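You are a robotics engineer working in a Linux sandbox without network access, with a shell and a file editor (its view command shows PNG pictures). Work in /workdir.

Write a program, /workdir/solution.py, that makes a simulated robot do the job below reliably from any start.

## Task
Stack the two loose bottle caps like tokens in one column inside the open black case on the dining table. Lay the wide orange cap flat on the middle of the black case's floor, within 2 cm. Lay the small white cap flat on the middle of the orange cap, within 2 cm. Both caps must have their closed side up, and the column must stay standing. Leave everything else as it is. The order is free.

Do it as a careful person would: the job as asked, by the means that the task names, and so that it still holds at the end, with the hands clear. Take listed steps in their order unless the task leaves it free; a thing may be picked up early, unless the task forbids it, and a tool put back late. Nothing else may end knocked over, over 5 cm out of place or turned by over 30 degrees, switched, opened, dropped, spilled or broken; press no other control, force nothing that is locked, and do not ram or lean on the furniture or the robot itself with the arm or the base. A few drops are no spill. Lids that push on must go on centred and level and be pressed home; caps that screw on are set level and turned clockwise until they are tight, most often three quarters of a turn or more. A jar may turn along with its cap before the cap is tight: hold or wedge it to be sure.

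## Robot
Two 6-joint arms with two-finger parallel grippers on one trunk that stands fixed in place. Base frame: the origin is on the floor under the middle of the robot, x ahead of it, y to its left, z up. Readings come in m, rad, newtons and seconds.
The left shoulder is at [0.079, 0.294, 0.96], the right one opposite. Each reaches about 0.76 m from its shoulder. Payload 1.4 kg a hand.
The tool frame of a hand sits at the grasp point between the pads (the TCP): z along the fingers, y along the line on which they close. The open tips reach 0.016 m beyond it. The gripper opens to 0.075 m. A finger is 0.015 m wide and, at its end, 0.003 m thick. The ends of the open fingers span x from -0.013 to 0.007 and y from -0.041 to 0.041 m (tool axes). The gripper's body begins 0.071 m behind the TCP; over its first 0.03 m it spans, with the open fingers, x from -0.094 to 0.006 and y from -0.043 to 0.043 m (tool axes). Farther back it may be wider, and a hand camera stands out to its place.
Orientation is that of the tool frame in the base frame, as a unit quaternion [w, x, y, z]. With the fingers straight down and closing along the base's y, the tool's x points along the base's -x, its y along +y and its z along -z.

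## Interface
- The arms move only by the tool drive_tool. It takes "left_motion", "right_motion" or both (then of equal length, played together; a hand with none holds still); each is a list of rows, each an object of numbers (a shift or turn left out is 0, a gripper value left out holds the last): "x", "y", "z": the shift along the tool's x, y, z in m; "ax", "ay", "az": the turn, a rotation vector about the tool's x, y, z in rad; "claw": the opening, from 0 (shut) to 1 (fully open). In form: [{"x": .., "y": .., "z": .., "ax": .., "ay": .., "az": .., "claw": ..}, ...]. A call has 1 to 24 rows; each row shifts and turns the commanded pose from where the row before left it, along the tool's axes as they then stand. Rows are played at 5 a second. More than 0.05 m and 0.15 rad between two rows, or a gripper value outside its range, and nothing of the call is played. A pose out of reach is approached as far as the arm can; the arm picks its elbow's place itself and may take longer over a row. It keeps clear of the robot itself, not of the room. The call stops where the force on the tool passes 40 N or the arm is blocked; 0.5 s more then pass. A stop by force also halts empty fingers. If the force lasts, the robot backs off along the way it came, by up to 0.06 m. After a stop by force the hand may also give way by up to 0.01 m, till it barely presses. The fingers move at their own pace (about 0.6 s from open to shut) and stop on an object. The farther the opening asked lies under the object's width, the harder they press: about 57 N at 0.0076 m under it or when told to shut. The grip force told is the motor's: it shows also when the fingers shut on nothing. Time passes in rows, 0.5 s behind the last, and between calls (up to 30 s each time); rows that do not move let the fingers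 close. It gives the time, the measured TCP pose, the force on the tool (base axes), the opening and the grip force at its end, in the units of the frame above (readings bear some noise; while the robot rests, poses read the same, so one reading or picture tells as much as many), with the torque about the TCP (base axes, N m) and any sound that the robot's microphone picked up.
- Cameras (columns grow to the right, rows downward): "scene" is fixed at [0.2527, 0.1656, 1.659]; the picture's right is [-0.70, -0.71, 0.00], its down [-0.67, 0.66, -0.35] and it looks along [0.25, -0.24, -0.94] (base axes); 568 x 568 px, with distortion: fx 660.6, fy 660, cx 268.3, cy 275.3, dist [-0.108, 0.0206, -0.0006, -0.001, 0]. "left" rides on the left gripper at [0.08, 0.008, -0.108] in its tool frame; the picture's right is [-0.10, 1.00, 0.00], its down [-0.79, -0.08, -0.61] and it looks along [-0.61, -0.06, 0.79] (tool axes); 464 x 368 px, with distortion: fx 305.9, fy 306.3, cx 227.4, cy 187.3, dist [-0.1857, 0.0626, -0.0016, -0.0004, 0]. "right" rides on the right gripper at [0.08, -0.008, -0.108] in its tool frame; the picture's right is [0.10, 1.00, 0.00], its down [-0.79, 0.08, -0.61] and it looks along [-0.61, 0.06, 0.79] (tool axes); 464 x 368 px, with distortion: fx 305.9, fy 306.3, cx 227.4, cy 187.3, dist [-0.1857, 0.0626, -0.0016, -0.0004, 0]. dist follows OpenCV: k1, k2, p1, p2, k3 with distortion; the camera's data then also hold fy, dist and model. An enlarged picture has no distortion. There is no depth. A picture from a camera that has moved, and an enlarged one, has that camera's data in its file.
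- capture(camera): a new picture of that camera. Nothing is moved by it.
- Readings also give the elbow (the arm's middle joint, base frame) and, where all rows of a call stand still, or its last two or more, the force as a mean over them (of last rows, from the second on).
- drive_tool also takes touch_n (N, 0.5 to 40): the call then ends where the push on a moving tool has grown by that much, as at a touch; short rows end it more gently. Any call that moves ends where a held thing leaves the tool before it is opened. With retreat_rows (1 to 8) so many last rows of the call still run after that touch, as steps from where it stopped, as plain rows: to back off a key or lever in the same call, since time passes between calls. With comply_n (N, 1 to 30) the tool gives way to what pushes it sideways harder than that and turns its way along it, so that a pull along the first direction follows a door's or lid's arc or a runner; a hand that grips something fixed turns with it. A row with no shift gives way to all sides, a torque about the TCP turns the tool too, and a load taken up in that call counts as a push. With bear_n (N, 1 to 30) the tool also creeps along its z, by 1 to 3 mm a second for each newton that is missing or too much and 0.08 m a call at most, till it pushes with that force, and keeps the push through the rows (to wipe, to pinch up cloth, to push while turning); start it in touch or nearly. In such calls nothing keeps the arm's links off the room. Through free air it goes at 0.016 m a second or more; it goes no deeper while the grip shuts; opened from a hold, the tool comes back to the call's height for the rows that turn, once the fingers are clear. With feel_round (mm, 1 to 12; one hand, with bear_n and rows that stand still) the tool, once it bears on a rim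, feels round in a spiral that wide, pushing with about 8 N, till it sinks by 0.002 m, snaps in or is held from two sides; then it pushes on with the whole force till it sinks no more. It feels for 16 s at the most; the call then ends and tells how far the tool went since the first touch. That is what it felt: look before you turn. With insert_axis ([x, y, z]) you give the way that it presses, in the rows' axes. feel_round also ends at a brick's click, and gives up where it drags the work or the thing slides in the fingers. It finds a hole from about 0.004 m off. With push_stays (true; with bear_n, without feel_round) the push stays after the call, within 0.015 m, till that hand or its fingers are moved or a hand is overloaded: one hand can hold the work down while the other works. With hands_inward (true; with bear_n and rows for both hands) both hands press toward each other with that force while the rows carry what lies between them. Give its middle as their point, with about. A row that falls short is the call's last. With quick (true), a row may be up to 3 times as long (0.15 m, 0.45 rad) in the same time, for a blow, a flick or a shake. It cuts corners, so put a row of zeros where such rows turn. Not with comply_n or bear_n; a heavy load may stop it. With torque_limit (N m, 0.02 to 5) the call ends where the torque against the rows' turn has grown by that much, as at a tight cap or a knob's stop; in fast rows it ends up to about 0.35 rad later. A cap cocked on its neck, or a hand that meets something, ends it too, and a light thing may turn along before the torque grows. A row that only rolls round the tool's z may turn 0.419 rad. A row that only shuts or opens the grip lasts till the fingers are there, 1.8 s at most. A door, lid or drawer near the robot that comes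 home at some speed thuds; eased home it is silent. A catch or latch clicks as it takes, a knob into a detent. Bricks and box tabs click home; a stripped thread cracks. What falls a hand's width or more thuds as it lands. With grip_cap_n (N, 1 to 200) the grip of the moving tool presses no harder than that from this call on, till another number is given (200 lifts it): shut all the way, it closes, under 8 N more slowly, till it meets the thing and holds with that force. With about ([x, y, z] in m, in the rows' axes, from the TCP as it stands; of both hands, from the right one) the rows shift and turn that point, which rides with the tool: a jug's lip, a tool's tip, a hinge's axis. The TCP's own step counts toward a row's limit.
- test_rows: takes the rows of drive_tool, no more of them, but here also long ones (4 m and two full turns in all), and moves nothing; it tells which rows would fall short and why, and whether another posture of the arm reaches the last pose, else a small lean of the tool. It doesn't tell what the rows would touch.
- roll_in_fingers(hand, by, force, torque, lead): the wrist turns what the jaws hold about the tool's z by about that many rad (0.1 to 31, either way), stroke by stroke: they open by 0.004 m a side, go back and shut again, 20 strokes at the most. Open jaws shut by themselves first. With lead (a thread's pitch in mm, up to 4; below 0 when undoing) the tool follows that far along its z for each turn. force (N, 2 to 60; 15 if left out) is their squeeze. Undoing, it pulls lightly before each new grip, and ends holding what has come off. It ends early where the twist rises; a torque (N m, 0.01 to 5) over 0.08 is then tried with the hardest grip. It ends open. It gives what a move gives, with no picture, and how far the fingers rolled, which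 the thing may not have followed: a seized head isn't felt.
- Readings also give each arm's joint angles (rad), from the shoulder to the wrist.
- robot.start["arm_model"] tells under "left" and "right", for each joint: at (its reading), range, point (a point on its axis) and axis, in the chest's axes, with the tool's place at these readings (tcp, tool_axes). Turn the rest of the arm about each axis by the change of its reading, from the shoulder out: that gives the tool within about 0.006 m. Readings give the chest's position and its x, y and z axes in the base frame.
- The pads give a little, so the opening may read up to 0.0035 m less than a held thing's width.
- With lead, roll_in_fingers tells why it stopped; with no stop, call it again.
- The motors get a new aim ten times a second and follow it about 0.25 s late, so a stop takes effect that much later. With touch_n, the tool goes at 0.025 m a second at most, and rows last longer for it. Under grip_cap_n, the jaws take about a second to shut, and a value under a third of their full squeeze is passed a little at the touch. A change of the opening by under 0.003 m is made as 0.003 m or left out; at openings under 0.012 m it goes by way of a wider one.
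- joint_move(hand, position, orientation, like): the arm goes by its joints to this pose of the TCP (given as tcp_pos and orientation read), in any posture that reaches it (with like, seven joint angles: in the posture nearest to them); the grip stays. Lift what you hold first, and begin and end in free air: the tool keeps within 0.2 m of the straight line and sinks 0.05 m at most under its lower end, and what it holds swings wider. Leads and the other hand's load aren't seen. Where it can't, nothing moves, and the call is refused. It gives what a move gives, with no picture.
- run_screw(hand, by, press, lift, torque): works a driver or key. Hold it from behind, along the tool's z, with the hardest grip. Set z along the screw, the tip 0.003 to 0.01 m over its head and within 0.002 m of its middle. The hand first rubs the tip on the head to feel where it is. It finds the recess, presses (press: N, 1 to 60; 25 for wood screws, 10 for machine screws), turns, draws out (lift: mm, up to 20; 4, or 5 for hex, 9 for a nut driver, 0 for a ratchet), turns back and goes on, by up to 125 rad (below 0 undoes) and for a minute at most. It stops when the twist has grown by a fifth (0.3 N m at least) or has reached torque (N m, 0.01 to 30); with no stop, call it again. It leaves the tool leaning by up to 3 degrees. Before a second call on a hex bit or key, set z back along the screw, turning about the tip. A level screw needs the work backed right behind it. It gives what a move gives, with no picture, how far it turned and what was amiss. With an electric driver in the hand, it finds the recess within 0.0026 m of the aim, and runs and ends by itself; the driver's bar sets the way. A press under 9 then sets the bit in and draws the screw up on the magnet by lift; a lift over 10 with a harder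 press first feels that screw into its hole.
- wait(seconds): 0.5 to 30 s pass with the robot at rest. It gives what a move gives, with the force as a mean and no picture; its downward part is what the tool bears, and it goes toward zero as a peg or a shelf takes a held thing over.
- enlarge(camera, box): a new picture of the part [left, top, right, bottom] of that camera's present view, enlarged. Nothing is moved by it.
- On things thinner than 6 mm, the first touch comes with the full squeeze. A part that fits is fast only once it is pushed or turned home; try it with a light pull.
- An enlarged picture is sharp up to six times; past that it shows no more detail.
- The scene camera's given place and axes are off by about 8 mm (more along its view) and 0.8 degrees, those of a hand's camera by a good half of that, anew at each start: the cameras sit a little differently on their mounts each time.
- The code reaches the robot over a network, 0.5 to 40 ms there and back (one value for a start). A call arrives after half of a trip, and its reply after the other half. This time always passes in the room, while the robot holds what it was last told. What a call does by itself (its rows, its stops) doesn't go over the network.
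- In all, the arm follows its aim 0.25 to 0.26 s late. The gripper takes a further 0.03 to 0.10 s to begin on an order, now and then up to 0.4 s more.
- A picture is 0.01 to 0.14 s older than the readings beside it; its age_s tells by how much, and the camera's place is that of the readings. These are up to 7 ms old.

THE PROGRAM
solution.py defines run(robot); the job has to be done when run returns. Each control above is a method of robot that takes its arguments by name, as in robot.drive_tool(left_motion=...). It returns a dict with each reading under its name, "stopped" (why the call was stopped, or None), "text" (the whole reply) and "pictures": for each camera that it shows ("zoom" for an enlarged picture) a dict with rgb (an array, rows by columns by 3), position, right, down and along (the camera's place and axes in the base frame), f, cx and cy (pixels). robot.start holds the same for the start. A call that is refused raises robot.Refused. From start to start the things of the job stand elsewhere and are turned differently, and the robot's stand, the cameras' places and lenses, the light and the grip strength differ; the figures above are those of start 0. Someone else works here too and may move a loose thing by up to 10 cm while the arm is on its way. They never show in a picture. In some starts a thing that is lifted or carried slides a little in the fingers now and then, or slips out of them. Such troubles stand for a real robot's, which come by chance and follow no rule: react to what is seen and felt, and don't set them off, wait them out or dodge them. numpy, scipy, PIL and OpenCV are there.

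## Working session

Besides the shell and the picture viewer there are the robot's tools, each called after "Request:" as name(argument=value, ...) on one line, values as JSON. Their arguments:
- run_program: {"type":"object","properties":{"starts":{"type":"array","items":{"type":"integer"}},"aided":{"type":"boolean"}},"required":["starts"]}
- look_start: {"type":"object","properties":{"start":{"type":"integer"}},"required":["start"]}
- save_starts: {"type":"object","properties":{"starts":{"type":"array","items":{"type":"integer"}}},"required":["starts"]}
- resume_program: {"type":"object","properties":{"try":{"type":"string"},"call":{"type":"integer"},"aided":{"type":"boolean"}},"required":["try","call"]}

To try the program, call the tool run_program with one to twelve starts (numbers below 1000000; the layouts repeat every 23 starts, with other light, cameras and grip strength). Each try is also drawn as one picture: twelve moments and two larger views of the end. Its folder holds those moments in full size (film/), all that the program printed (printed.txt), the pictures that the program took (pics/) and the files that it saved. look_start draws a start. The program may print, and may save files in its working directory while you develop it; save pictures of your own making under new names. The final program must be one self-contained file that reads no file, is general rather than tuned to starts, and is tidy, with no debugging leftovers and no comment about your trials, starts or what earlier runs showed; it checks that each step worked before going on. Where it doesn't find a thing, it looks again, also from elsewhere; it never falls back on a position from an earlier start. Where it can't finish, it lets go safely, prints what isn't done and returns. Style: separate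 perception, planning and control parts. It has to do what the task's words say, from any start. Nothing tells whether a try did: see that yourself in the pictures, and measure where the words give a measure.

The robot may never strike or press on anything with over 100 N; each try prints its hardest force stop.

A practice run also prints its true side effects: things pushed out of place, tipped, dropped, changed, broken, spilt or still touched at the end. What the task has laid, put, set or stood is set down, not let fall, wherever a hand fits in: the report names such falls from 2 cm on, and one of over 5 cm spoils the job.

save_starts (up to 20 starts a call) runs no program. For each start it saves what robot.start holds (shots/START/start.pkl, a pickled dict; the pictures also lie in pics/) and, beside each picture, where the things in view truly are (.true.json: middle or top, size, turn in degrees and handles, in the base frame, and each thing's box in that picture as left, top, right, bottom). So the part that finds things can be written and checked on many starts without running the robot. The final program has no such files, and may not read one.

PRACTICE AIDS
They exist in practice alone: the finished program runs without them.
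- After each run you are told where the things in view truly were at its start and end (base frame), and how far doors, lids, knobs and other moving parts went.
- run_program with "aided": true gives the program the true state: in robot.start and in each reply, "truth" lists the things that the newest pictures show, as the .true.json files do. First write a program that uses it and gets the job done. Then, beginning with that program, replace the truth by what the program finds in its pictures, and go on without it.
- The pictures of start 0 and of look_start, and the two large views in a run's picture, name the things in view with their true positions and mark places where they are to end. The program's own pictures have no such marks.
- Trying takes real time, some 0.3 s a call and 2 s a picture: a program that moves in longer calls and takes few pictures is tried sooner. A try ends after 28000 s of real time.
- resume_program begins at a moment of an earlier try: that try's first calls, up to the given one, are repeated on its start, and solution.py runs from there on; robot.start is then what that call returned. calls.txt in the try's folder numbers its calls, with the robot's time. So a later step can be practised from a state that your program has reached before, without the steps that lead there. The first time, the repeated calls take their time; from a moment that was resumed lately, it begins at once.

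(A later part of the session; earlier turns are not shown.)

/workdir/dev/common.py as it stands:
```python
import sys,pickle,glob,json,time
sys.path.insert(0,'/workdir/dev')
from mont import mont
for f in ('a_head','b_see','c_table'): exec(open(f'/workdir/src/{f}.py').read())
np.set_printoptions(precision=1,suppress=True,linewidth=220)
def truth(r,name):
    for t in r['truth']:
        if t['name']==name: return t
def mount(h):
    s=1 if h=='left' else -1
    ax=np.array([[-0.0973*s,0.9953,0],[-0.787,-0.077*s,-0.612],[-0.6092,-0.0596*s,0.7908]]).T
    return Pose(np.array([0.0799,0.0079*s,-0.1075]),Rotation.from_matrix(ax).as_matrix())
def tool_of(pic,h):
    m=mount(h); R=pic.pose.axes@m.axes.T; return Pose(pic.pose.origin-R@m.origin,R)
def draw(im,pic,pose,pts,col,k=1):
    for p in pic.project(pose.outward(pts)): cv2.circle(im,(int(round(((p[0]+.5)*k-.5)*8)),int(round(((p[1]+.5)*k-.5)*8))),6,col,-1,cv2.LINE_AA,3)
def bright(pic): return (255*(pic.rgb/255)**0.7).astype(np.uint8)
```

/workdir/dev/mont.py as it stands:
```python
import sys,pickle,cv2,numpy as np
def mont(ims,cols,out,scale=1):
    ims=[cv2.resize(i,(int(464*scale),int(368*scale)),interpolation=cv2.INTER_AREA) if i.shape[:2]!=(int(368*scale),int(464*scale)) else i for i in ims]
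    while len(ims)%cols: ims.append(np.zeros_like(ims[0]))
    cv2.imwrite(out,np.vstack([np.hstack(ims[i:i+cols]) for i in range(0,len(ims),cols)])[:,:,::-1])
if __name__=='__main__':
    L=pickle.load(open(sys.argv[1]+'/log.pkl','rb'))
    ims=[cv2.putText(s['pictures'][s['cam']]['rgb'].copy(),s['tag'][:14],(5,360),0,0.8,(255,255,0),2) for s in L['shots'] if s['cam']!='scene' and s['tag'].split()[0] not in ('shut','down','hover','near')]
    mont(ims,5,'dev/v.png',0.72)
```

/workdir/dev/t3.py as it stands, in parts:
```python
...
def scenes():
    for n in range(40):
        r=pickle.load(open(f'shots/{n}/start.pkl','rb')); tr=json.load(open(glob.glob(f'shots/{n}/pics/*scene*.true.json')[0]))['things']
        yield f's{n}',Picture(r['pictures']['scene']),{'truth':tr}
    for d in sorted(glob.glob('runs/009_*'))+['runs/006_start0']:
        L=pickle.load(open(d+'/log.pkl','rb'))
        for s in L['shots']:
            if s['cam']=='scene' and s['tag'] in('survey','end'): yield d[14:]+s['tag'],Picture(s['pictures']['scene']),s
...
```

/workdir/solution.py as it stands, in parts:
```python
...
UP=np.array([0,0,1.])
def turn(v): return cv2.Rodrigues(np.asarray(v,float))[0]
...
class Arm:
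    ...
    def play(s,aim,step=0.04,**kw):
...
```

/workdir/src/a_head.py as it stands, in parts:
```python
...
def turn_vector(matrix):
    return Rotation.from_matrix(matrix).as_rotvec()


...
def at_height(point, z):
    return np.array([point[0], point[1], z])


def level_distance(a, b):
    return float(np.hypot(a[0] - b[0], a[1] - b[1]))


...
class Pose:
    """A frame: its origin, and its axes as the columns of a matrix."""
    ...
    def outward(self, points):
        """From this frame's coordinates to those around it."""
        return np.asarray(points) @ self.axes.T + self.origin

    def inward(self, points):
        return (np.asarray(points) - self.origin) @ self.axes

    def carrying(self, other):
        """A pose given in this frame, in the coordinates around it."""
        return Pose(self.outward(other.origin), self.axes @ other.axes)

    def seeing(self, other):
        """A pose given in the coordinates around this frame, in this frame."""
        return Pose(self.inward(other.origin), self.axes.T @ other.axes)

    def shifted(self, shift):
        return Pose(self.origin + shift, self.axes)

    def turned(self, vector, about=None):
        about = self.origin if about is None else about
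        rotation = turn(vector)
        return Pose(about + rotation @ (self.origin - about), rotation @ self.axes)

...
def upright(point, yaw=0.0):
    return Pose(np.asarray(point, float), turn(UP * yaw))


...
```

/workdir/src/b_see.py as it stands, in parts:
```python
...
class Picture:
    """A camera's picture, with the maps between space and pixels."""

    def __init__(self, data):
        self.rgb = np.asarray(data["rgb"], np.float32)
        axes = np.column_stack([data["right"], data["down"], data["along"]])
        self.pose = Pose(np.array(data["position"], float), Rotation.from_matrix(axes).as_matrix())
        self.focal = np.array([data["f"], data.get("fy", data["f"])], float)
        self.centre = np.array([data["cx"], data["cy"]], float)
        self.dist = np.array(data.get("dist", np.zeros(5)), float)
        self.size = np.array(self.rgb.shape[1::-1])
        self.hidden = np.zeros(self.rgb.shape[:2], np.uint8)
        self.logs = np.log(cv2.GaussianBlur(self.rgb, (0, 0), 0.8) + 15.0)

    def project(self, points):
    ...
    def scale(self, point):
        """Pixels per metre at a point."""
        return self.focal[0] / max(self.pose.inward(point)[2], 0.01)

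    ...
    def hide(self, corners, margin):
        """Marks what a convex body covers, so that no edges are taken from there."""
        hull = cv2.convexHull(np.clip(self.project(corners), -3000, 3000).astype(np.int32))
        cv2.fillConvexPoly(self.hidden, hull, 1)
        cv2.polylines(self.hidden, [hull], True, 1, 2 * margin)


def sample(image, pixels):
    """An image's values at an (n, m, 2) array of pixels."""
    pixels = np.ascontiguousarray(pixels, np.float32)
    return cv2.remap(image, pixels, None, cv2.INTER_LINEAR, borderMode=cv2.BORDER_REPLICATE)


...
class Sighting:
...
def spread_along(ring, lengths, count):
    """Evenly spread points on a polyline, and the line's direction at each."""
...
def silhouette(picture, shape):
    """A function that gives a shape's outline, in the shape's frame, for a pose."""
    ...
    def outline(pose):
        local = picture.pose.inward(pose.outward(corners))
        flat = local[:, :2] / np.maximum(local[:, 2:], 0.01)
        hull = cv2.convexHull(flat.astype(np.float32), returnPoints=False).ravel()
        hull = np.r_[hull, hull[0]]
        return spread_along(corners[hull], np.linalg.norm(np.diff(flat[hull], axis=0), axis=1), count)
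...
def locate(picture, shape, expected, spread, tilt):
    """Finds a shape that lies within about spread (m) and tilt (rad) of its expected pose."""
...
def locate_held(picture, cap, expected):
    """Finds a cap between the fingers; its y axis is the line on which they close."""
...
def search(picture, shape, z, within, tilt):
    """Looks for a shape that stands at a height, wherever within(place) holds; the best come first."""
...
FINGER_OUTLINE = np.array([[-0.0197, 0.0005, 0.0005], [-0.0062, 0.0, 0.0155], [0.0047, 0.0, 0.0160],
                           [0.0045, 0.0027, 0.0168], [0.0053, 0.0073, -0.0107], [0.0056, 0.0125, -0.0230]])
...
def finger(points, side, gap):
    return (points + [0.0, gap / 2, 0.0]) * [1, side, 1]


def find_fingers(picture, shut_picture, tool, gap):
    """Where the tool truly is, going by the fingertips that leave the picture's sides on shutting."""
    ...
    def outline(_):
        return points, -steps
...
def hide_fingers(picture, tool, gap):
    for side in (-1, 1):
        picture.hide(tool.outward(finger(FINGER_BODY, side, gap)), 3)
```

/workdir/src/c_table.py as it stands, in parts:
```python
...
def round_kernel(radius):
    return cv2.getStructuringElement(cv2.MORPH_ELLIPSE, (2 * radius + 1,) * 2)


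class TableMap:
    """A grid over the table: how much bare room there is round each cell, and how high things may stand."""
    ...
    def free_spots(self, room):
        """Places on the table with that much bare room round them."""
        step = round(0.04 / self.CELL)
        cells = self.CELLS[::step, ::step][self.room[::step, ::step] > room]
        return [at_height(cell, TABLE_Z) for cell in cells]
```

View /workdir/dev/v.png

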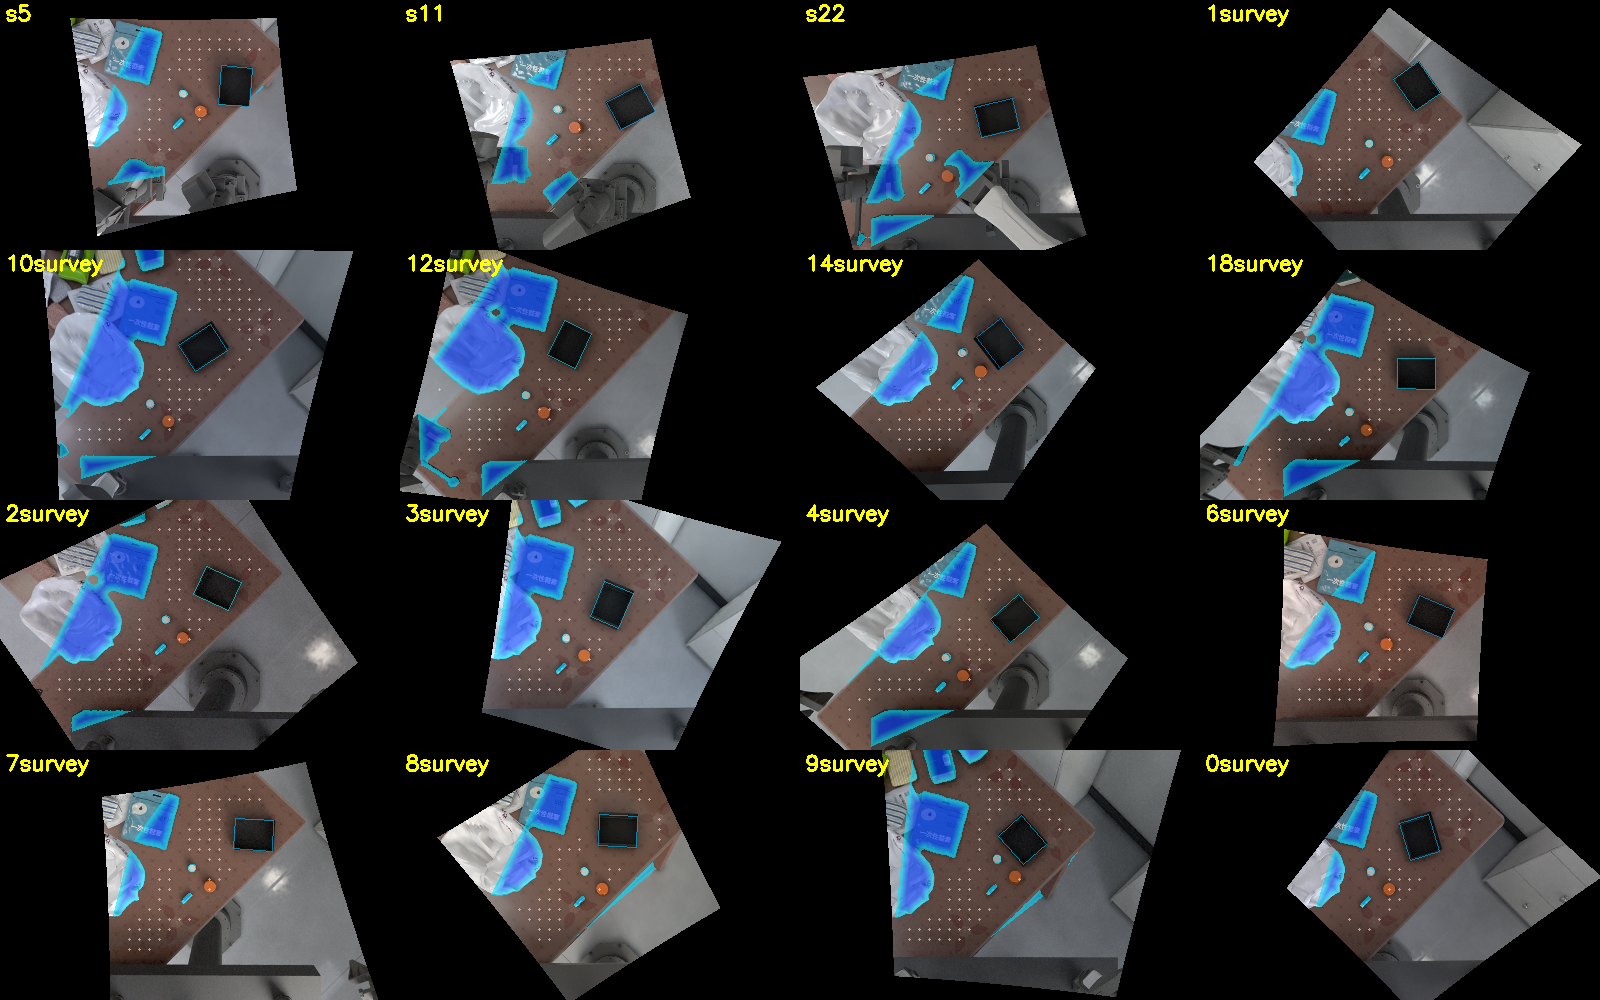

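```bash
cd /workdir && python - <<'E'
import pickle,numpy as np
r=pickle.load(open('shots/0/start.pkl','rb'))
for k,v in r['arm_model']['right'].items(): print(k,v)
print(r['text'][:1500])
E
cat runs/009_start12/out.txt | head -20; cat runs/009_start1/out.txt | cut -c1-220 | head -60
```

```text
at [0.59812, 0.37071, 0.0, 1.48528, 1.2802, 1.56434, 0.59638]
range [[-2.58309, 3.01942], [-1.53589, 2.05949], [0.0, 0.0], [0.03491, 3.05433], [-1.53589, 1.53589], [0.03491, 3.10669], [-2.05949, 2.05949]]
point [[0.06, -0.3, -0.0409], [0.0765, -0.2887, 0.0], [0.0765, -0.2887, 0.0], [0.1555, -0.2349, 0.2461], [0.3638, -0.093, 0.2347], [0.3968, -0.0705, 0.1609], [0.3642, -0.0925, 0.1254]]
axis [[0.0, 0.0, 1.0], [-0.5631, 0.8264, 0.0], [0.0, 0.0, 0.0], [-0.5631, 0.8264, 0.0], [-0.5631, 0.8264, 0.0], [-0.8264, -0.5631, -0.0054], [0.0008, 0.0084, -1.0]]
slides [False, False, False, False, False, False, False]
tcp [0.3203, -0.0915, -0.0056]
tool_axes [[-1.0, -0.0018, -0.0008], [-0.0018, 1.0, 0.0084], [0.0008, 0.0084, -1.0]]
t: 0.0
left_tcp_pos: [0.3386, 0.2058, 0.9541]
left_orientation: [0.004, 0.0, 1.0, 0.001]
left_wrist_force: [0.4, 0.3, -0.3]
left_ft_torque: [0.0, -0.01, 0.01]
left_finger_gap: 0.075
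left_grip_force: 0.1
left_joint angles: [0.286, 0.241, 0.0, 1.656, 1.237, 1.574, 0.286]
left_elbow: [0.14, 0.277, 1.216]
right_tcp_pos: [0.3203, -0.0914, 0.9544]
right_orientation: [0.0, -0.001, 1.0, 0.004]
right_wrist_force: [0.1, 0.0, 0.5]
right_ft_torque: [0.02, 0.02, 0.03]
right_finger_gap: 0.075
right_grip_force: 0.0
right_joint angles: [0.599, 0.37, 0.0, 1.485, 1.279, 1.564, 0.597]
right_elbow: [0.1559, -0.235, 1.2061]
chest position: [-0.0, 0.0001, 0.96]
chest axes: [[1.0, 0.0, 0.0], [0.0, 1.0, 0.0], [0.0, 0.0, 1.0]]
left t 2.2 go [0.2739 0.4804 1.    ] [[-1.4, 1.7, 2.4]] [2.5, 0.7, 1.8] 0.0749
right t 5.3 go [ 0.2739 -0.4804  1.    ] [[-2.1, 2.7, -0.9]] [-2.6, 3.8, -2.9] 0.0749
PLAN detergent bottle cap left 28 [0.347 0.219 0.76 ] [0.612 0.11  0.764]
STOP None ["left hand out of reach, approached as far as the arm can: row 6 (row 6: the arm would meet the robot's body; short by 0.021 m and 0.07 rad)"]
left t 7.3 go [0.2267 0.2529 0.9   ] [[19.9, 93.0, 41.9]] [0.9, 1.3, 2.8] 0.0749
STOP None ["left hand out of reach, approached as far as the arm can: row 1 (row 1: the arm would meet the robot's body; short by 0.033 m and 0.087 rad)"]
left t 8.1 go [0.3037 0.2312 0.84  ] [[-57.1, 114.7, 101.9]] [0.7, 1.1, 1.6] 0.0749
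STOP None ["left hand out of reach, approached as far as the arm can: row 1 (row 1: the arm would meet the robot's body; short by 0.031 m and 0.07 rad)"]
STOP None ["left hand out of reach, approached as far as the arm can: row 1 (row 1: the arm would meet the robot's body; short by 0.035 m and 0.07 rad)"]
STOP None ["left hand out of reach, approached as far as the arm can: row 1 (row 1: the arm would meet the robot's body; short by 0.034 m and 0.07 rad)"]
STOP None ["left hand out of reach, approached as far as the arm can: row 1 (row 1: the arm would meet the robot's body; short by 0.035 m and 0.07 rad)"]
left t 11.1 go [0.3422 0.2204 0.81  ] [[-95.6, 124.3, 131.0], [-95.6, 124.2, 130.9], [-95.6, 124.2, 130.9], [-95.6, 124.2, 130.9]] [1.0, 1.9, 2.1] 0.0749
STOP None ["left hand out of reach, approached as far as the arm can: row 1 (row 1: the arm would meet the robot's body; short by 0.038 m and 0.07 rad)"]
STOP None ["left hand out of reach, approached as far as the arm can: row 1 (row 1: the arm would meet the robot's body; short by 0.037 m and 0.07 rad)"]
STOP None ["left hand out of reach, approached as far as the arm can: row 1 (row 1: the arm would meet the robot's body; short by 0.038 m and 0.07 rad)"]
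STOP None ["left hand out of reach, approached as far as the arm can: row 1 (row 1: the arm would meet the robot's body; short by 0.037 m and 0.07 rad)"]
left t 14.0 go [0.3422 0.2204 0.78  ] [[-95.7, 124.2, 160.8], [-95.7, 124.2, 160.8], [-95.7, 124.2, 160.8], [-95.7, 124.1, 160.7]] [1.7, 1.7, 1.8] 0.0749
grip 0.0 0.0 None
cap [0.347 0.219 0.77 ] tcp [0.2464 0.3442 0.9404]
STOP None ["left hand out of reach, approached as far as the arm can: row 1 (row 1: the arm would meet the robot's body; short by 0.019 m and 0.035 rad)"]
left t 2.2 go [0.2742 0.4805 1.    ] [[-2.2, 0.4, 1.3]] [-1.5, -1.6, -0.1] 0.0749
right t 4.7 go [ 0.2742 -0.4803  1.    ] [[-7.1, 3.2, -0.4]] [0.7, 2.2, -0.7] 0.0749
PLAN detergent bottle cap right 42 [0.361 0.063 0.76 ] [ 0.654 -0.051  0.764]
right t 8.4 go [ 0.2812 -0.0332  0.9   ] [[-3.4, -4.3, -4.5]] [-1.3, -2.3, 2.4] 0.0749
right t 9.5 go [0.3323 0.0284 0.84  ] [[-2.2, 2.6, 0.2]] [-4.7, -3.9, 1.3] 0.0749
right t 11.2 go [0.3578 0.0592 0.81  ] [[0.7, -2.5, 0.2], [0.3, 0.8, 0.2]] [-1.7, -3.2, 0.3] 0.0749
right t 13.3 go [0.3578 0.0592 0.78  ] [[3.3, 1.5, 0.4], [-1.8, 1.3, -1.4], [0.6, 0.3, 0.9]] [-0.2, 0.4, -4.9] 0.0749
grip 0.0442 16.4 None
cap [0.353 0.071 0.77 ] tcp [0.3599 0.0599 0.7824]
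right t 17.8 go [0.3578 0.0592 0.83  ] [[-1.9, -0.5, -3.2]] [0.4, -0.4, -2.8] 0.0442
cap [0.35  0.07  0.814] tcp [0.3559 0.0587 0.8268]
right t 20.4 go [ 0.5387 -0.0993  0.835 ] [[1.3, -0.8, 3.3]] [-6.7, -1.9, 0.4] 0.0442
cap [ 0.538 -0.092  0.831] tcp [ 0.54   -0.1001  0.8383]
right t 21.5 go [ 0.5941 -0.0761  0.835 ] [[0.2, 1.9, -0.6]] [-6.5, -3.4, 0.4] 0.0442
cap [ 0.593 -0.068  0.826] tcp [ 0.5943 -0.0742  0.8344]
right t 23.4 go [ 0.6494 -0.0529  0.835 ] [[-1.4, -1.0, 4.2], [0.4, 2.4, -1.0]] [-9.1, -4.2, 1.6] 0.0442
cap [ 0.646 -0.045  0.825] tcp [ 0.6498 -0.0505  0.834 ]
right t 24.6 go [ 0.6578 -0.0565  0.795 ] [[2.8, -1.7, 1.6]] [5.4, 2.9, 1.1] 0.0442
cap [ 0.656 -0.051  0.788] tcp [ 0.6606 -0.0582  0.7966]
8 [ 3.3 -1.7 12.6] [2.8, 2.0, 2.2] [ 0.657 -0.05   0.787]
4 [ 2.1 -1.1  6.3] [6.6, 2.5, -0.1] [ 0.656 -0.051  0.781]
0 [ 2.1 -1.9  1.4] [-4.5, -0.9, 1.8] [ 0.656 -0.051  0.776]
-4 [ 2.7 -1.8 -0.9] [-8.3, -3.4, 2.8] [ 0.656 -0.051  0.774]
-8 [ 4.4 -1.1 -0.5] [-4.5, -1.5, 1.1] [ 0.658 -0.05   0.775]
cap [ 0.658 -0.05   0.775] tcp [ 0.6622 -0.0576  0.7825]
relief [ 4.7 -1.1 -0.2]
grip 0.058 0.1 None
open [ 3.9 -1.3 -0.8]
right t 31.9 go [ 0.6394 -0.0642  0.85  ] [[-1.4, 3.7, -7.9]] [9.3, 2.4, -1.6] 0.058
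grip 0.0749 0.1 None
right t 34.7 go [ 0.5195 -0.1145  0.92  ] [[7.5, 1.4, 4.3]] [5.4, 2.4, -1.2] 0.0749
right t 37.6 go [ 0.2742 -0.4803  1.    ] [[-11.8, 2.1, -2.1]] [-3.4, 3.4, -3.6] 0.0749
PLAN lotion bottle cap right 44 [0.432 0.134 0.76 ] [ 0.658 -0.05   0.784]
right t 41.4 go [0.3506 0.0391 0.9   ] [[-6.2, 0.9, -4.7]] [-2.6, -4.0, 0.0] 0.0749
right t 42.5 go [0.4027 0.0998 0.84  ] [[-2.9, -0.8, 5.1]] [-2.5, -3.4, 2.8] 0.0749
right t 44.9 go [0.4287 0.1302 0.81  ] [[2.0, 0.9, -2.9], [1.2, -0.2, -3.7], [-0.4, 1.1, -0.8]] [2.8, 2.5, -2.5] 0.0749
right t 47.8 go [0.4287 0.1302 0.78  ] [[2.9, 2.3, 9.8], [-3.4, 0.6, -3.6], [-1.0, -1.9, -3.8], [1.6, 0.7, 1.6]] [-1.0, -0.4, -1.9] 0.0749
grip 0.0278 16.5 None
cap [0.423 0.142 0.769] tcp [0.4312 0.1317 0.7841]
right t 53.5 go [0.4287 0.1302 0.83  ] [[-1.9, 0.1, -1.5]] [2.3, 1.1, -4.4] 0.0278
cap [0.419 0.14  0.813] tcp [0.4268 0.1303 0.8285]
right t 56.2 go [ 0.5427 -0.0982  0.835 ] [[-1.4, -4.3, -2.0]] [-1.5, 0.8, -0.7] 0.0278
cap [ 0.538 -0.095  0.824] tcp [ 0.5413 -0.1025  0.833 ]
right t 57.4 go [ 0.598  -0.0751  0.835 ] [[-3.3, 2.9, 3.0]] [-7.0, -3.7, 1.1] 0.0278
cap [ 0.592 -0.066  0.829] tcp [ 0.5947 -0.0722  0.838 ]
right t 59.2 go [ 0.6534 -0.0519  0.835 ] [[2.9, 1.0, 4.4], [-3.4, -1.2, -7.8]] [-0.4, 0.3, 0.6] 0.0278
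cap [ 0.644 -0.045  0.817] tcp [ 0.65   -0.0531  0.8272]
right t 60.3 go [ 0.664  -0.0581  0.8152] [[2.9, 1.7, 3.9]] [-11.8, -4.7, 0.8] 0.0278
cap [ 0.661 -0.049  0.809] tcp [ 0.6669 -0.0564  0.8191]
8 [ 4.4  1.3 16.5] [-3.9, -0.7, 1.2] [ 0.662 -0.049  0.81 ]
4 [ 5.3  1.5 13.3] [6.5, 3.1, 1.4] [ 0.663 -0.049  0.806]
0 [ 6.   2.  10.5] [0.9, 0.8, 1.5] [ 0.664 -0.048  0.804]
-4 [3.8 1.7 3.8] [-6.5, -2.2, 2.4] [ 0.662 -0.049  0.798]
-8 [4.1 1.4 0.3] [-10.6, -3.5, 1.3] [ 0.662 -0.049  0.794]
cap [ 0.662 -0.049  0.794] tcp [ 0.6681 -0.0567  0.8035]
relief [3.6 1.9 0.3]
grip 0.0419 0.0 None
open [3.5 1.4 0.2]
right t 67.4 go [ 0.6455 -0.0658  0.85  ] [[1.0, -0.9, -2.9]] [3.5, 0.5, -2.7] 0.0419
grip 0.0749 0.0 None
```

```bash
cd /workdir && cat > src/d_survey.py <<'E'


# ---- Telling where the things of the job are ----

def top_face(picture, shape, pose, shares):
    """The colours, as logs, on rings of the top face; shares are their sizes against the outline."""
    rings = np.vstack([np.c_[shape.footprint * share, np.full(len(shape.footprint), shape.height)]
                       for share in shares])
    return sample(picture.logs, picture.project(pose.outward(rings))[None])[0]


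def has_colour(picture, shape, pose):
    red, green, blue = np.median(top_face(picture, shape, pose, (0.7, 0.8)), axis=0)
    brightness = (red + green + blue) / 3 - picture.usual_brightness
    if shape is ORANGE:
        return red - green > 0.4 and red - blue > 0.65
    if shape is WHITE:
        return abs(red - green) < 0.2 and abs(red - blue) < 0.35 and brightness > 0.3
    return brightness < -0.3


def shows_closed_side(picture, cap, pose):
    """A closed top is evenly coloured; the hollow side is not."""
    brightness = top_face(picture, cap, pose, (0.1, 0.3, 0.5, 0.7)).mean(axis=1)
    return np.ptp(np.percentile(brightness, [5, 95])) < 0.15


def candidates(picture, shape, tilt):
    """The distinct places in a picture at which the shape may stand, the likeliest first."""
    found = []
    for fit in search(picture, shape, TABLE_Z, within_reach, tilt):
        if (fit.merit > 0.45 and has_colour(picture, shape, fit.pose)
                and all(level_distance(fit.pose.origin, other.pose.origin) > 0.02 for other in found)):
            found.append(fit)
    return found


def within_reach(place):
    return place[0] > 0.1 and np.hypot(place[0], abs(place[1]) - 0.3) < 0.9


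def standing_on(z, camera, shape, pose):
    """A seen pose, slid along the camera's ray till it stands upright at a height."""
    ray = pose.outward(UP * shape.height / 2) - camera
    middle = camera + ray * (z + shape.height / 2 - camera[2]) / ray[2]
    return upright(at_height(middle, z), np.arctan2(pose.axes[1, 0], pose.axes[0, 0]))


def in_case(case, point):
    return bool(np.all(np.abs(case.inward(point)[:2]) < CASE.footprint[0]))


def settled(seen, camera):
    """Stands each seen thing on what is under it: the table, the case's floor or the orange cap."""
    places = {}
    for shape in filter(seen.__contains__, (CASE, ORANGE, WHITE)):
        pose = standing_on(TABLE_Z, camera, shape, seen[shape])
        if CASE in places and in_case(places[CASE], pose.origin):
            pose = standing_on(TABLE_Z + CASE_FLOOR, camera, shape, pose)
        if ORANGE in places:
            on_top = standing_on(places[ORANGE].origin[2] + ORANGE.height, camera, shape, pose)
            if level_distance(on_top.origin, places[ORANGE].origin) < ORANGE.radius:
                pose = on_top
        places[shape] = pose
    return places


def close_up(robot, picture, shape, pose):
    """An enlarged scene picture of a thing."""
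    half = np.clip(1.8 * shape.radius * picture.scale(pose.origin), 48, picture.size.min() / 2)
    middle = np.clip(picture.project(pose.origin)[0], half, picture.size - half)
    reply = robot.enlarge(camera="scene", box=[int(edge) for edge in np.r_[middle - half, middle + half]])
    enlarged = Picture(reply["pictures"]["zoom"], shrink=2)
    enlarged.usual_brightness = picture.usual_brightness
    return enlarged


def survey_from_above(robot, picture, shapes):
    """The things that a scene picture shows, each confirmed in an enlarged picture."""
    seen = {}
    for shape in shapes:
        for guess in candidates(picture, shape, 1e-4)[:3]:
            enlarged = close_up(robot, picture, shape, guess.pose)
            if shape is ORANGE and WHITE in seen:
                enlarged.hide(seen[WHITE].outward(WHITE.corners), 2)
            fit = locate(enlarged, shape, guess.pose, 0.008, 1e-4)
            covered = enlarged.hidden.any() and level_distance(fit.pose.origin, seen[WHITE].origin) < 0.04
            trace("zoom", shape, enlarged, fit)
            if fit.merit > 0.6 and (shape is CASE or covered or shows_closed_side(enlarged, shape, fit.pose)):
                seen[shape] = fit.pose
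                break
    return settled(seen, picture.pose.origin)


def survey_by_hand(picture, known):
    """The things that a hand's picture shows, lined up with those whose places are known."""
    seen = {}
    for shape in (CASE, ORANGE, WHITE):
        fits = [fit for fit in candidates(picture, shape, 0.04) if fit.merit > 0.7]
        if fits:
            seen[shape] = fits[0].pose
    places = settled(seen, picture.pose.origin)
    shifts = [at_height(known[shape].origin - places[shape].origin, 0.0) for shape in places if shape in known]
    shift = min((shift for shift in shifts if np.linalg.norm(shift) < 0.08), key=np.linalg.norm, default=0.0)
    return {shape: pose.shifted(shift) for shape, pose in places.items()}
E
cat > src/e_plan.py <<'E'


# =============================================================================
# Planning
# =============================================================================

class Setback(Exception):
    """A step did not work out; the job goes on from a new look at the table."""


# ---- The arm's kinematics ----

MOVING_JOINTS = [0, 1, 3, 4, 5, 6]
ELBOW = 2
ELBOW_FOR_GOALS = 0.5       # the straightest elbow for a pose that is to be reached
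ELBOW_FOR_AIMS = 0.3        # ... and for a command, which also has to make up for sag


class ArmModel:
    """Forward and inverse kinematics, for many poses at once."""

    def __init__(self, model, chest):
        self.zero, self.limits, points, axes = (np.array(model[key], float)[MOVING_JOINTS]
                                                for key in ("at", "range", "point", "axis"))
        self.points, self.axes = points + chest, axes / np.linalg.norm(axes, axis=1, keepdims=True)
        self.tool = Pose(model["tcp"] + chest, Rotation.from_matrix(np.transpose(model["tool_axes"])).as_matrix())
        self.base = at_height(self.points[0], 0.0)

    def chain(self, joints):
        """The tool's places and axes, and each joint's pivots and hinges."""
        axes, shift, pivots, hinges = np.eye(3)[None], np.zeros((len(joints), 3)), [], []
        for point, axis, angles in zip(self.points, self.axes, (joints - self.zero).T):
            pivots.append(axes @ point + shift)
            axes = axes @ Rotation.from_rotvec(np.outer(angles, axis)).as_matrix()
            hinges.append(axes @ axis)
            shift = pivots[-1] - axes @ point
        return axes @ self.tool.origin + shift, axes @ self.tool.axes, np.stack(pivots, 1), np.stack(hinges, 1)

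    def forward(self, joints):
        origins, axes = self.chain(np.atleast_2d(joints))[:2]
        return [Pose(*frame) for frame in zip(origins, axes)]

    def bounds(self, elbow):
        spare = 0.02 if elbow == ELBOW_FOR_AIMS else 0.06
        low, high = self.limits[:, 0] + spare, self.limits[:, 1] - spare
        low[ELBOW] = elbow
        return low, high

    def inverse(self, poses, elbow=ELBOW_FOR_GOALS):
        """Joint angles for poses, and by what distance and angle they miss them.

        At the edge of its reach the arm rather tilts the tool than falls short.
        """
        origins, axes = np.array([pose.origin for pose in poses]), np.array([pose.axes for pose in poses])
        low, high = self.bounds(elbow)
        joints = np.tile([0.0, 0.8, 1.3, 0.6, np.pi / 2, 0.0], (len(poses), 1))
        joints[:, 0] = self.bearing(origins.T)
        for lever in [0.2] * 8 + [0.04] * 14:
            tips, frames, pivots, hinges = self.chain(joints)
            twist = turn_vector(axes @ frames.swapaxes(1, 2))
            slopes = np.concatenate([np.cross(hinges, tips[:, None] - pivots), lever * hinges], axis=2)
            pull = slopes @ np.c_[origins - tips, lever * twist][..., None]
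            free = ~(((joints <= low) & (pull[..., 0] < 0)) | ((joints >= high) & (pull[..., 0] > 0)))[..., None]
            slopes = slopes * free
            step = np.linalg.solve(slopes @ slopes.swapaxes(1, 2) + 2e-5 * np.eye(6), pull * free)[..., 0]
            joints = np.clip(joints + step / np.maximum(1, np.abs(step).max(axis=1) / 0.3)[:, None], low, high)
        return joints, np.linalg.norm(origins - tips, axis=1), np.linalg.norm(twist, axis=1)

    def bearing(self, point):
        return np.arctan2(point[1] - self.base[1], point[0] - self.base[0])

    def arc(self, start, end, shares):
        """Poses between two others, on a way that swings round the shoulder."""
        first, last = self.bearing(start.origin), self.bearing(end.origin)
        start, end = start.turned(-UP * first, self.base), end.turned(-UP * last, self.base)
        twist = turn_vector(end.axes @ start.axes.T)
        return [start.turned(twist * share).shifted((end.origin - start.origin) * share)
                .turned(UP * (first + (last - first) * share), self.base) for share in shares]


# ---- How the hand stands at a cap ----
# A site is the frame of a cap where it is taken or put, with x along the hand's heading.

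HOVER = np.array([-0.010, 0.0, 0.042])
LOOK_OUT = np.array([-0.050, 0.0, 0.125])
BEFORE_CASE = np.array([-0.050, 0.0, 0.0])
CARRY_HEIGHT = 0.06         # of a carried cap's lower edge over the table
CAMERA = np.array([0.08, 0.0, -0.108])


def leaning(lean):
    """The tool's axes with its fingers leaning forward from straight down."""
    return turn([0.0, np.pi - lean, 0.0])


def pinching(lean):
    """The tool in the frame of the cap that it pinches."""
    return Pose(UP * PINCH_HEIGHT - leaning(lean) @ PINCH, leaning(lean))


def looking_out(lean):
    return Pose(LOOK_OUT, leaning(min(lean, np.radians(27))))


def underside(gap):
    """Points on the lowest parts of the hand, in the tool's frame."""
    edge = np.array([[-0.007, 0.002, 0.016], [0.005, 0.002, 0.016], [0.005, 0.005, 0.004], [0.005, 0.007, -0.008],
                     [0.006, 0.012, -0.020], [0.006, 0.016, -0.032], [0.006, 0.021, -0.044], [0.006, 0.026, -0.065]])
    fingers = [finger(edge * [1, outer, 1], side, gap) for side in (-1, 1) for outer in (0, 1)]
    body = [[x, y, -0.071] for x in (0.006, -0.044, -0.094) for y in (-0.043, 0.0, 0.043)]
    camera = CAMERA + [[x, y, z] for x in (-0.012, 0.012) for y in (-0.02, 0.0, 0.02) for z in (-0.012, 0.012)]
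    return np.vstack([*fingers, body, camera])


@dataclass(frozen=True, eq=False)
class Stance:
    site: Pose
    gap: float
    cost: float


@dataclass(frozen=True, eq=False)
class Transfer:
    """One arm's carrying a cap; onto is the thing that it is put on, or None for the bare table."""
    cap: Shape
    onto: Shape
    side: str
    lean: float
    take: Stance
    put: Stance
    height: float
    cost: float


def excess(value, free, unit):
    return (np.maximum(value - free, 0.0) / unit) ** 2


class Planner:
    """Chooses the arm, its lean and its headings for moving one cap."""
    LEANS = np.radians(np.arange(16, 47, 3))
    SWERVES = np.radians(np.arange(-75, 76, 15))
    DETOUR_COST = 14.0

    def __init__(self, models, table, places, cap, failures):
        self.models, self.table, self.places, self.cap, self.failures = models, table, places, cap, failures
        self.heights = table.heights(places, cap)
        self.grown = [cv2.dilate(self.heights, round_kernel(cells)) for cells in (1, 3, 5)]

    def crowding(self, points):
        """How far the hand's low parts would come into things, or near to them."""
        cells, heights = self.table.index(points), points[:, 2] - TABLE_Z
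        return sum(weight * np.clip((grown[cells] + 0.008 - heights) * (grown[cells] > 0), 0, 0.02).max()
                   for weight, grown in zip((1200, 250, 80), self.grown))

    def stances(self, side, point, taking):
        """For each lean the best stance at a point, or None."""
        model = self.models[side]
        sites = [upright(point, model.bearing(point) + swerve) for swerve in self.SWERVES]
        high = UP * (TABLE_Z + CARRY_HEIGHT - point[2])
        ways = [[site.carrying(pose) for pose in (pinching(lean), pinching(lean).shifted(high),
                                                  looking_out(lean) if taking else
                                                  pinching(lean).shifted(high + BEFORE_CASE))]
                for lean in self.LEANS for site in sites]
        joints, miss, twist = model.inverse([pose for way in ways for pose in way])
        cameras = np.array([pose.outward(CAMERA) for pose in model.forward(joints)])
        fits = ((miss < 0.003) & (cameras[:, 0] > 0.15)
                & (np.linalg.norm((cameras - model.base)[:, :2], axis=1) > 0.14)).reshape(-1, 3).all(axis=1)
        twist = twist.reshape(-1, 3)
        fits &= (twist[:, 0] < np.radians(2 if taking else 8)) & (twist[:, 1:].max(axis=1) < np.radians(14))
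        strain = excess(-joints[::3, ELBOW], -0.95, 0.2) + excess(twist[:, 0], 0.0, np.radians(3))
        gaps = ((0.03, 0.0), (0.014, 3.0)) if taking else ((0.014, 0.0),)
        best = [None] * len(self.LEANS)
        for index in np.flatnonzero(fits):
            row, column = divmod(index, len(sites))
            site = sites[column]
            cost = strain[index] + 1.5 * self.SWERVES[column] ** 2 + self.bad_memory(side, site)
            for spare, penalty in gaps:
                gap = min(2 * self.cap.radius + spare, FULL_GAP)
                total = cost + penalty + self.crowding(ways[index][0].outward(underside(gap)))
                if best[row] is None or total < best[row].cost:
                    best[row] = Stance(site, gap, total)
        return best

    def bad_memory(self, side, site):
        """The cost of trying again much as in an attempt that failed."""
        return sum(3.0 * np.exp(-(np.linalg.norm(turn_vector(site.axes.T @ tried.axes)) / 0.3) ** 2) + 0.5
                   for used, tried in self.failures
                   if used == side and level_distance(site.origin, tried.origin) < 0.015)

    def carry_height(self, start, end):
        way = self.table.index(np.linspace(start, end, 40))
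        return TABLE_Z + max(CARRY_HEIGHT, self.grown[-1][way].max() + 0.015)

    def direct(self, start, end, onto):
        """The best transfer by one arm, or None."""
        options = []
        for side in self.models:
            for lean, take, put in zip(self.LEANS, self.stances(side, start, True), self.stances(side, end, False)):
                if take and put:
                    cost = (take.cost + put.cost + excess(lean, np.radians(34), np.radians(6))
                            + excess(-lean, -np.radians(26), np.radians(8)))
                    options.append(Transfer(self.cap, onto, side, lean, take, put, self.carry_height(start, end), cost))
        return min(options, key=lambda transfer: transfer.cost, default=None)

    def spots(self, near):
        """Bare places on the table, the nearest first."""
        spots = [spot for spot in self.table.free_spots(0.055)
                 if all(level_distance(spot, pose.origin) > shape.radius + 0.05 for shape, pose in self.places.items())]
        return sorted(spots, key=lambda spot: level_distance(spot, near))

    def via_table(self, start, end, onto):
        """The first leg of the best way that sets the cap down on the table once, and that way's cost."""
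        middle = np.mean([model.base for model in self.models.values()], axis=0) + [0.36, 0.0, 0.0]
        options = []
        for spot in self.spots((start + middle) / 2)[:10]:
            first = self.direct(start, spot, None)
            second = first and self.direct(spot, end, onto)
            if second:
                options.append((first, first.cost + second.cost + self.DETOUR_COST))
        return min(options, key=lambda option: option[1], default=(None, np.inf))

    def transfer(self, onto, aside=False):
        """The next transfer on the cap's way onto a thing; aside asks for a stop on the table first."""
        start = self.places[self.cap].origin
        end = self.places[onto].origin + UP * seat_height(onto)
        best = None if aside else self.direct(start, end, onto)
        if best is None or best.cost > self.DETOUR_COST + 6:
            detour, cost = self.via_table(start, end, onto)
            if best is None or cost < best.cost:
                best = detour
        if best is None:
            raise Setback(f"no arm can bring the {self.cap.name} to the {onto.name}")
        return best


def seat_height(shape):
    """How far above a thing's underside a cap comes to lie on it."""
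    return CASE_FLOOR if shape is CASE else shape.height


# ---- What is still to do ----

def offset(places, upper, lower):
    """How far a cap lies from the middle of the thing that it belongs on; infinite if it is not on it."""
    if upper not in places or lower not in places:
        return np.inf
    resting = abs(places[upper].origin[2] - places[lower].origin[2] - seat_height(lower)) < 0.001
    return level_distance(places[upper].origin, places[lower].origin) if resting else np.inf


def next_move(places):
    """The cap to move, what it belongs on and whether it has to go aside first; None when all is done."""
    stacked = np.isfinite(offset(places, WHITE, ORANGE))
    if offset(places, ORANGE, CASE) > (0.016 if stacked else 0.012):
        in_the_way = stacked or (WHITE in places and level_distance(places[WHITE].origin, places[CASE].origin) < 0.05)
        return (WHITE, CASE, True) if in_the_way else (ORANGE, CASE, False)
    return (WHITE, ORANGE, False) if offset(places, WHITE, ORANGE) > 0.012 else None
E
cat > src/f_ctl.py <<'E'


# =============================================================================
# Control
# =============================================================================

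JOINT_PLAY = np.array([4, 11, 7, 6, 4, 4]) * 1e-3       # how far friction lets each joint trail
GRIP_FORCE = 20
FREE_PACE, CARRY_PACE, FINE_PACE = 0.04, 0.025, 0.015   # m a row
STILL = {"x": 0.0}


class Arm:
    """One arm with its gripper and its camera."""

    def __init__(self, robot, side):
        self.robot, self.side, self.reading = robot, side, robot.start
        self.model = ArmModel(robot.start["arm_model"][side], np.array(robot.start["chest position"]))
        self.aim = self.joints          # the commanded posture
        self.trail = np.zeros(6)        # how far each joint lags behind it by friction
        self.mount = None               # the camera in the tool's frame, going by the fingers

    @property
    def joints(self):
        return np.array(self.reading[f"{self.side}_joint angles"])[MOVING_JOINTS]

    @property
    def tool(self):
        w, x, y, z = self.reading[f"{self.side}_orientation"]
        return Pose(np.array(self.reading[f"{self.side}_tcp_pos"]), Rotation.from_quat([x, y, z, w]).as_matrix())

    @property
    def gap(self):
        return self.reading[f"{self.side}_finger_gap"]

    def drive(self, rows, **options):
        """Plays rows; tells whether all of them were played."""
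        self.reading = self.robot.drive_tool(**{f"{self.side}_motion": rows}, **options)
        if self.reading["stopped"] or "out of reach" in self.reading["text"]:
            trace("stop", self.reading["stopped"], self.reading["text"])
            self.aim, self.trail = self.joints, np.zeros(6)
            if self.reading["stopped"]:
                raise Setback(f"the {self.side} arm was stopped: {self.reading['stopped']}")
            return False
        return True

    def command(self, aim, pace):
        """Leads the commanded posture to a new one, easing in and out."""
        aim = np.clip(aim, *self.model.bounds(ELBOW_FOR_AIMS))
        start, end = self.model.forward([self.aim, aim])
        sketch = self.model.arc(start, end, np.linspace(0, 1, 9))
        steps = [a.seeing(b) for a, b in zip(sketch, sketch[1:])]
        count = int(np.ceil(8 * 1.25 * max(max(np.linalg.norm(step.origin) / pace,
                                               np.linalg.norm(turn_vector(step.axes)) / 0.12) for step in steps)))
        shares = np.arange(1, count) / max(count, 1)
        shares -= 0.25 * np.sin(2 * np.pi * shares) / (2 * np.pi)
        between = self.model.inverse(self.model.arc(start, end, shares), ELBOW_FOR_AIMS)[0] if count > 1 else []
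        postures = np.array([self.aim, *between, aim])
        for change in np.diff(postures, axis=0):
            self.trail = np.clip(self.trail + change, -JOINT_PLAY, JOINT_PLAY)
        self.aim, rows = aim, rows_along(self.model.forward(postures))
        return all(self.drive(rows[first:first + 24]) for first in range(0, len(rows), 24))

    def advance(self, change, pace):
        """Turns the joints by so much, taking up their play."""
        moving = np.abs(change) > 0.0012
        return self.command(self.aim + moving * (change + np.sign(change) * JOINT_PLAY - self.trail), pace)

    def move(self, pose, pace=FREE_PACE, tolerance=0.008, tries=2):
        """Brings the tool to a pose, correcting for sag by the readings."""
        (goal,), (miss,), (twist,) = self.model.inverse([pose])
        if miss > 0.01 or twist > np.radians(16):
            raise Setback(f"the {self.side} arm does not reach far enough")
        for _ in range(tries):
            self.advance(goal - self.joints, pace)
            error = np.linalg.norm(self.tool.origin - pose.origin)
            trace("move", self, pose, goal, twist)
            if error < tolerance + miss:
                return
        if error > 0.025:
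            raise Setback(f"the {self.side} arm did not get to where it was sent")

    def set_gap(self, gap):
        self.drive([{"claw": min(gap / FULL_GAP, 1.0)}, STILL, STILL, STILL], grip_cap_n=GRIP_FORCE)

    def capture(self):
        return Picture(self.robot.capture(camera=self.side)["pictures"][self.side])

    def calibrate(self):
        """Measures how the camera sits against the fingers."""
        for _ in range(2):
            self.set_gap(0.0)
            shut = self.capture()
            self.set_gap(FULL_GAP)
            picture = self.capture()
            fingers = find_fingers(picture, shut, self.tool, self.gap)
            trace("fingers", self, picture, fingers)
            if fingers.support > 0.45:
                self.mount = fingers.pose.seeing(picture.pose)
                return

    def look(self):
        """A picture in whose frame the fingers are just where the readings have them."""
        picture = self.capture()
        if self.mount:
            picture.pose = self.tool.carrying(self.mount)
        hide_fingers(picture, self.tool, self.gap)
        return picture

    def rise(self, z, pace=CARRY_PACE):
        if self.tool.origin[2] < z - 0.005:
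            self.move(replace(self.tool, origin=at_height(self.tool.origin, z)), pace)

    def swing(self, bearing, radius=0.29, z=1.0, lean=np.radians(25)):
        """Goes high over the table to a bearing from the shoulder; outward bearings count positive."""
        bearing *= np.sign(self.model.base[1])
        goal = upright(self.model.base, bearing).carrying(Pose(np.array([radius, 0.0, z]), leaning(lean)))
        if np.linalg.norm(goal.origin - self.tool.origin) > 0.025:
            self.rise(TABLE_Z + 0.13)
            self.move(goal, tolerance=0.02)

    def park(self):
        self.swing(0.7)


def rows_along(poses):
    """The rows that lead through poses, with steps that are too long split up."""
    rows = []
    for start, end in zip(poses, poses[1:]):
        step = start.seeing(end)
        twist = turn_vector(step.axes)
        count = 1 + int(max(np.linalg.norm(step.origin) / 0.049, np.linalg.norm(twist) / 0.148))
        for part in range(count):
            values = np.r_[step.origin @ turn(twist * part / count), twist] / count
            rows.append(dict(zip(("x", "y", "z", "ax", "ay", "az"), map(float, values))))
    return rows


class Handler:
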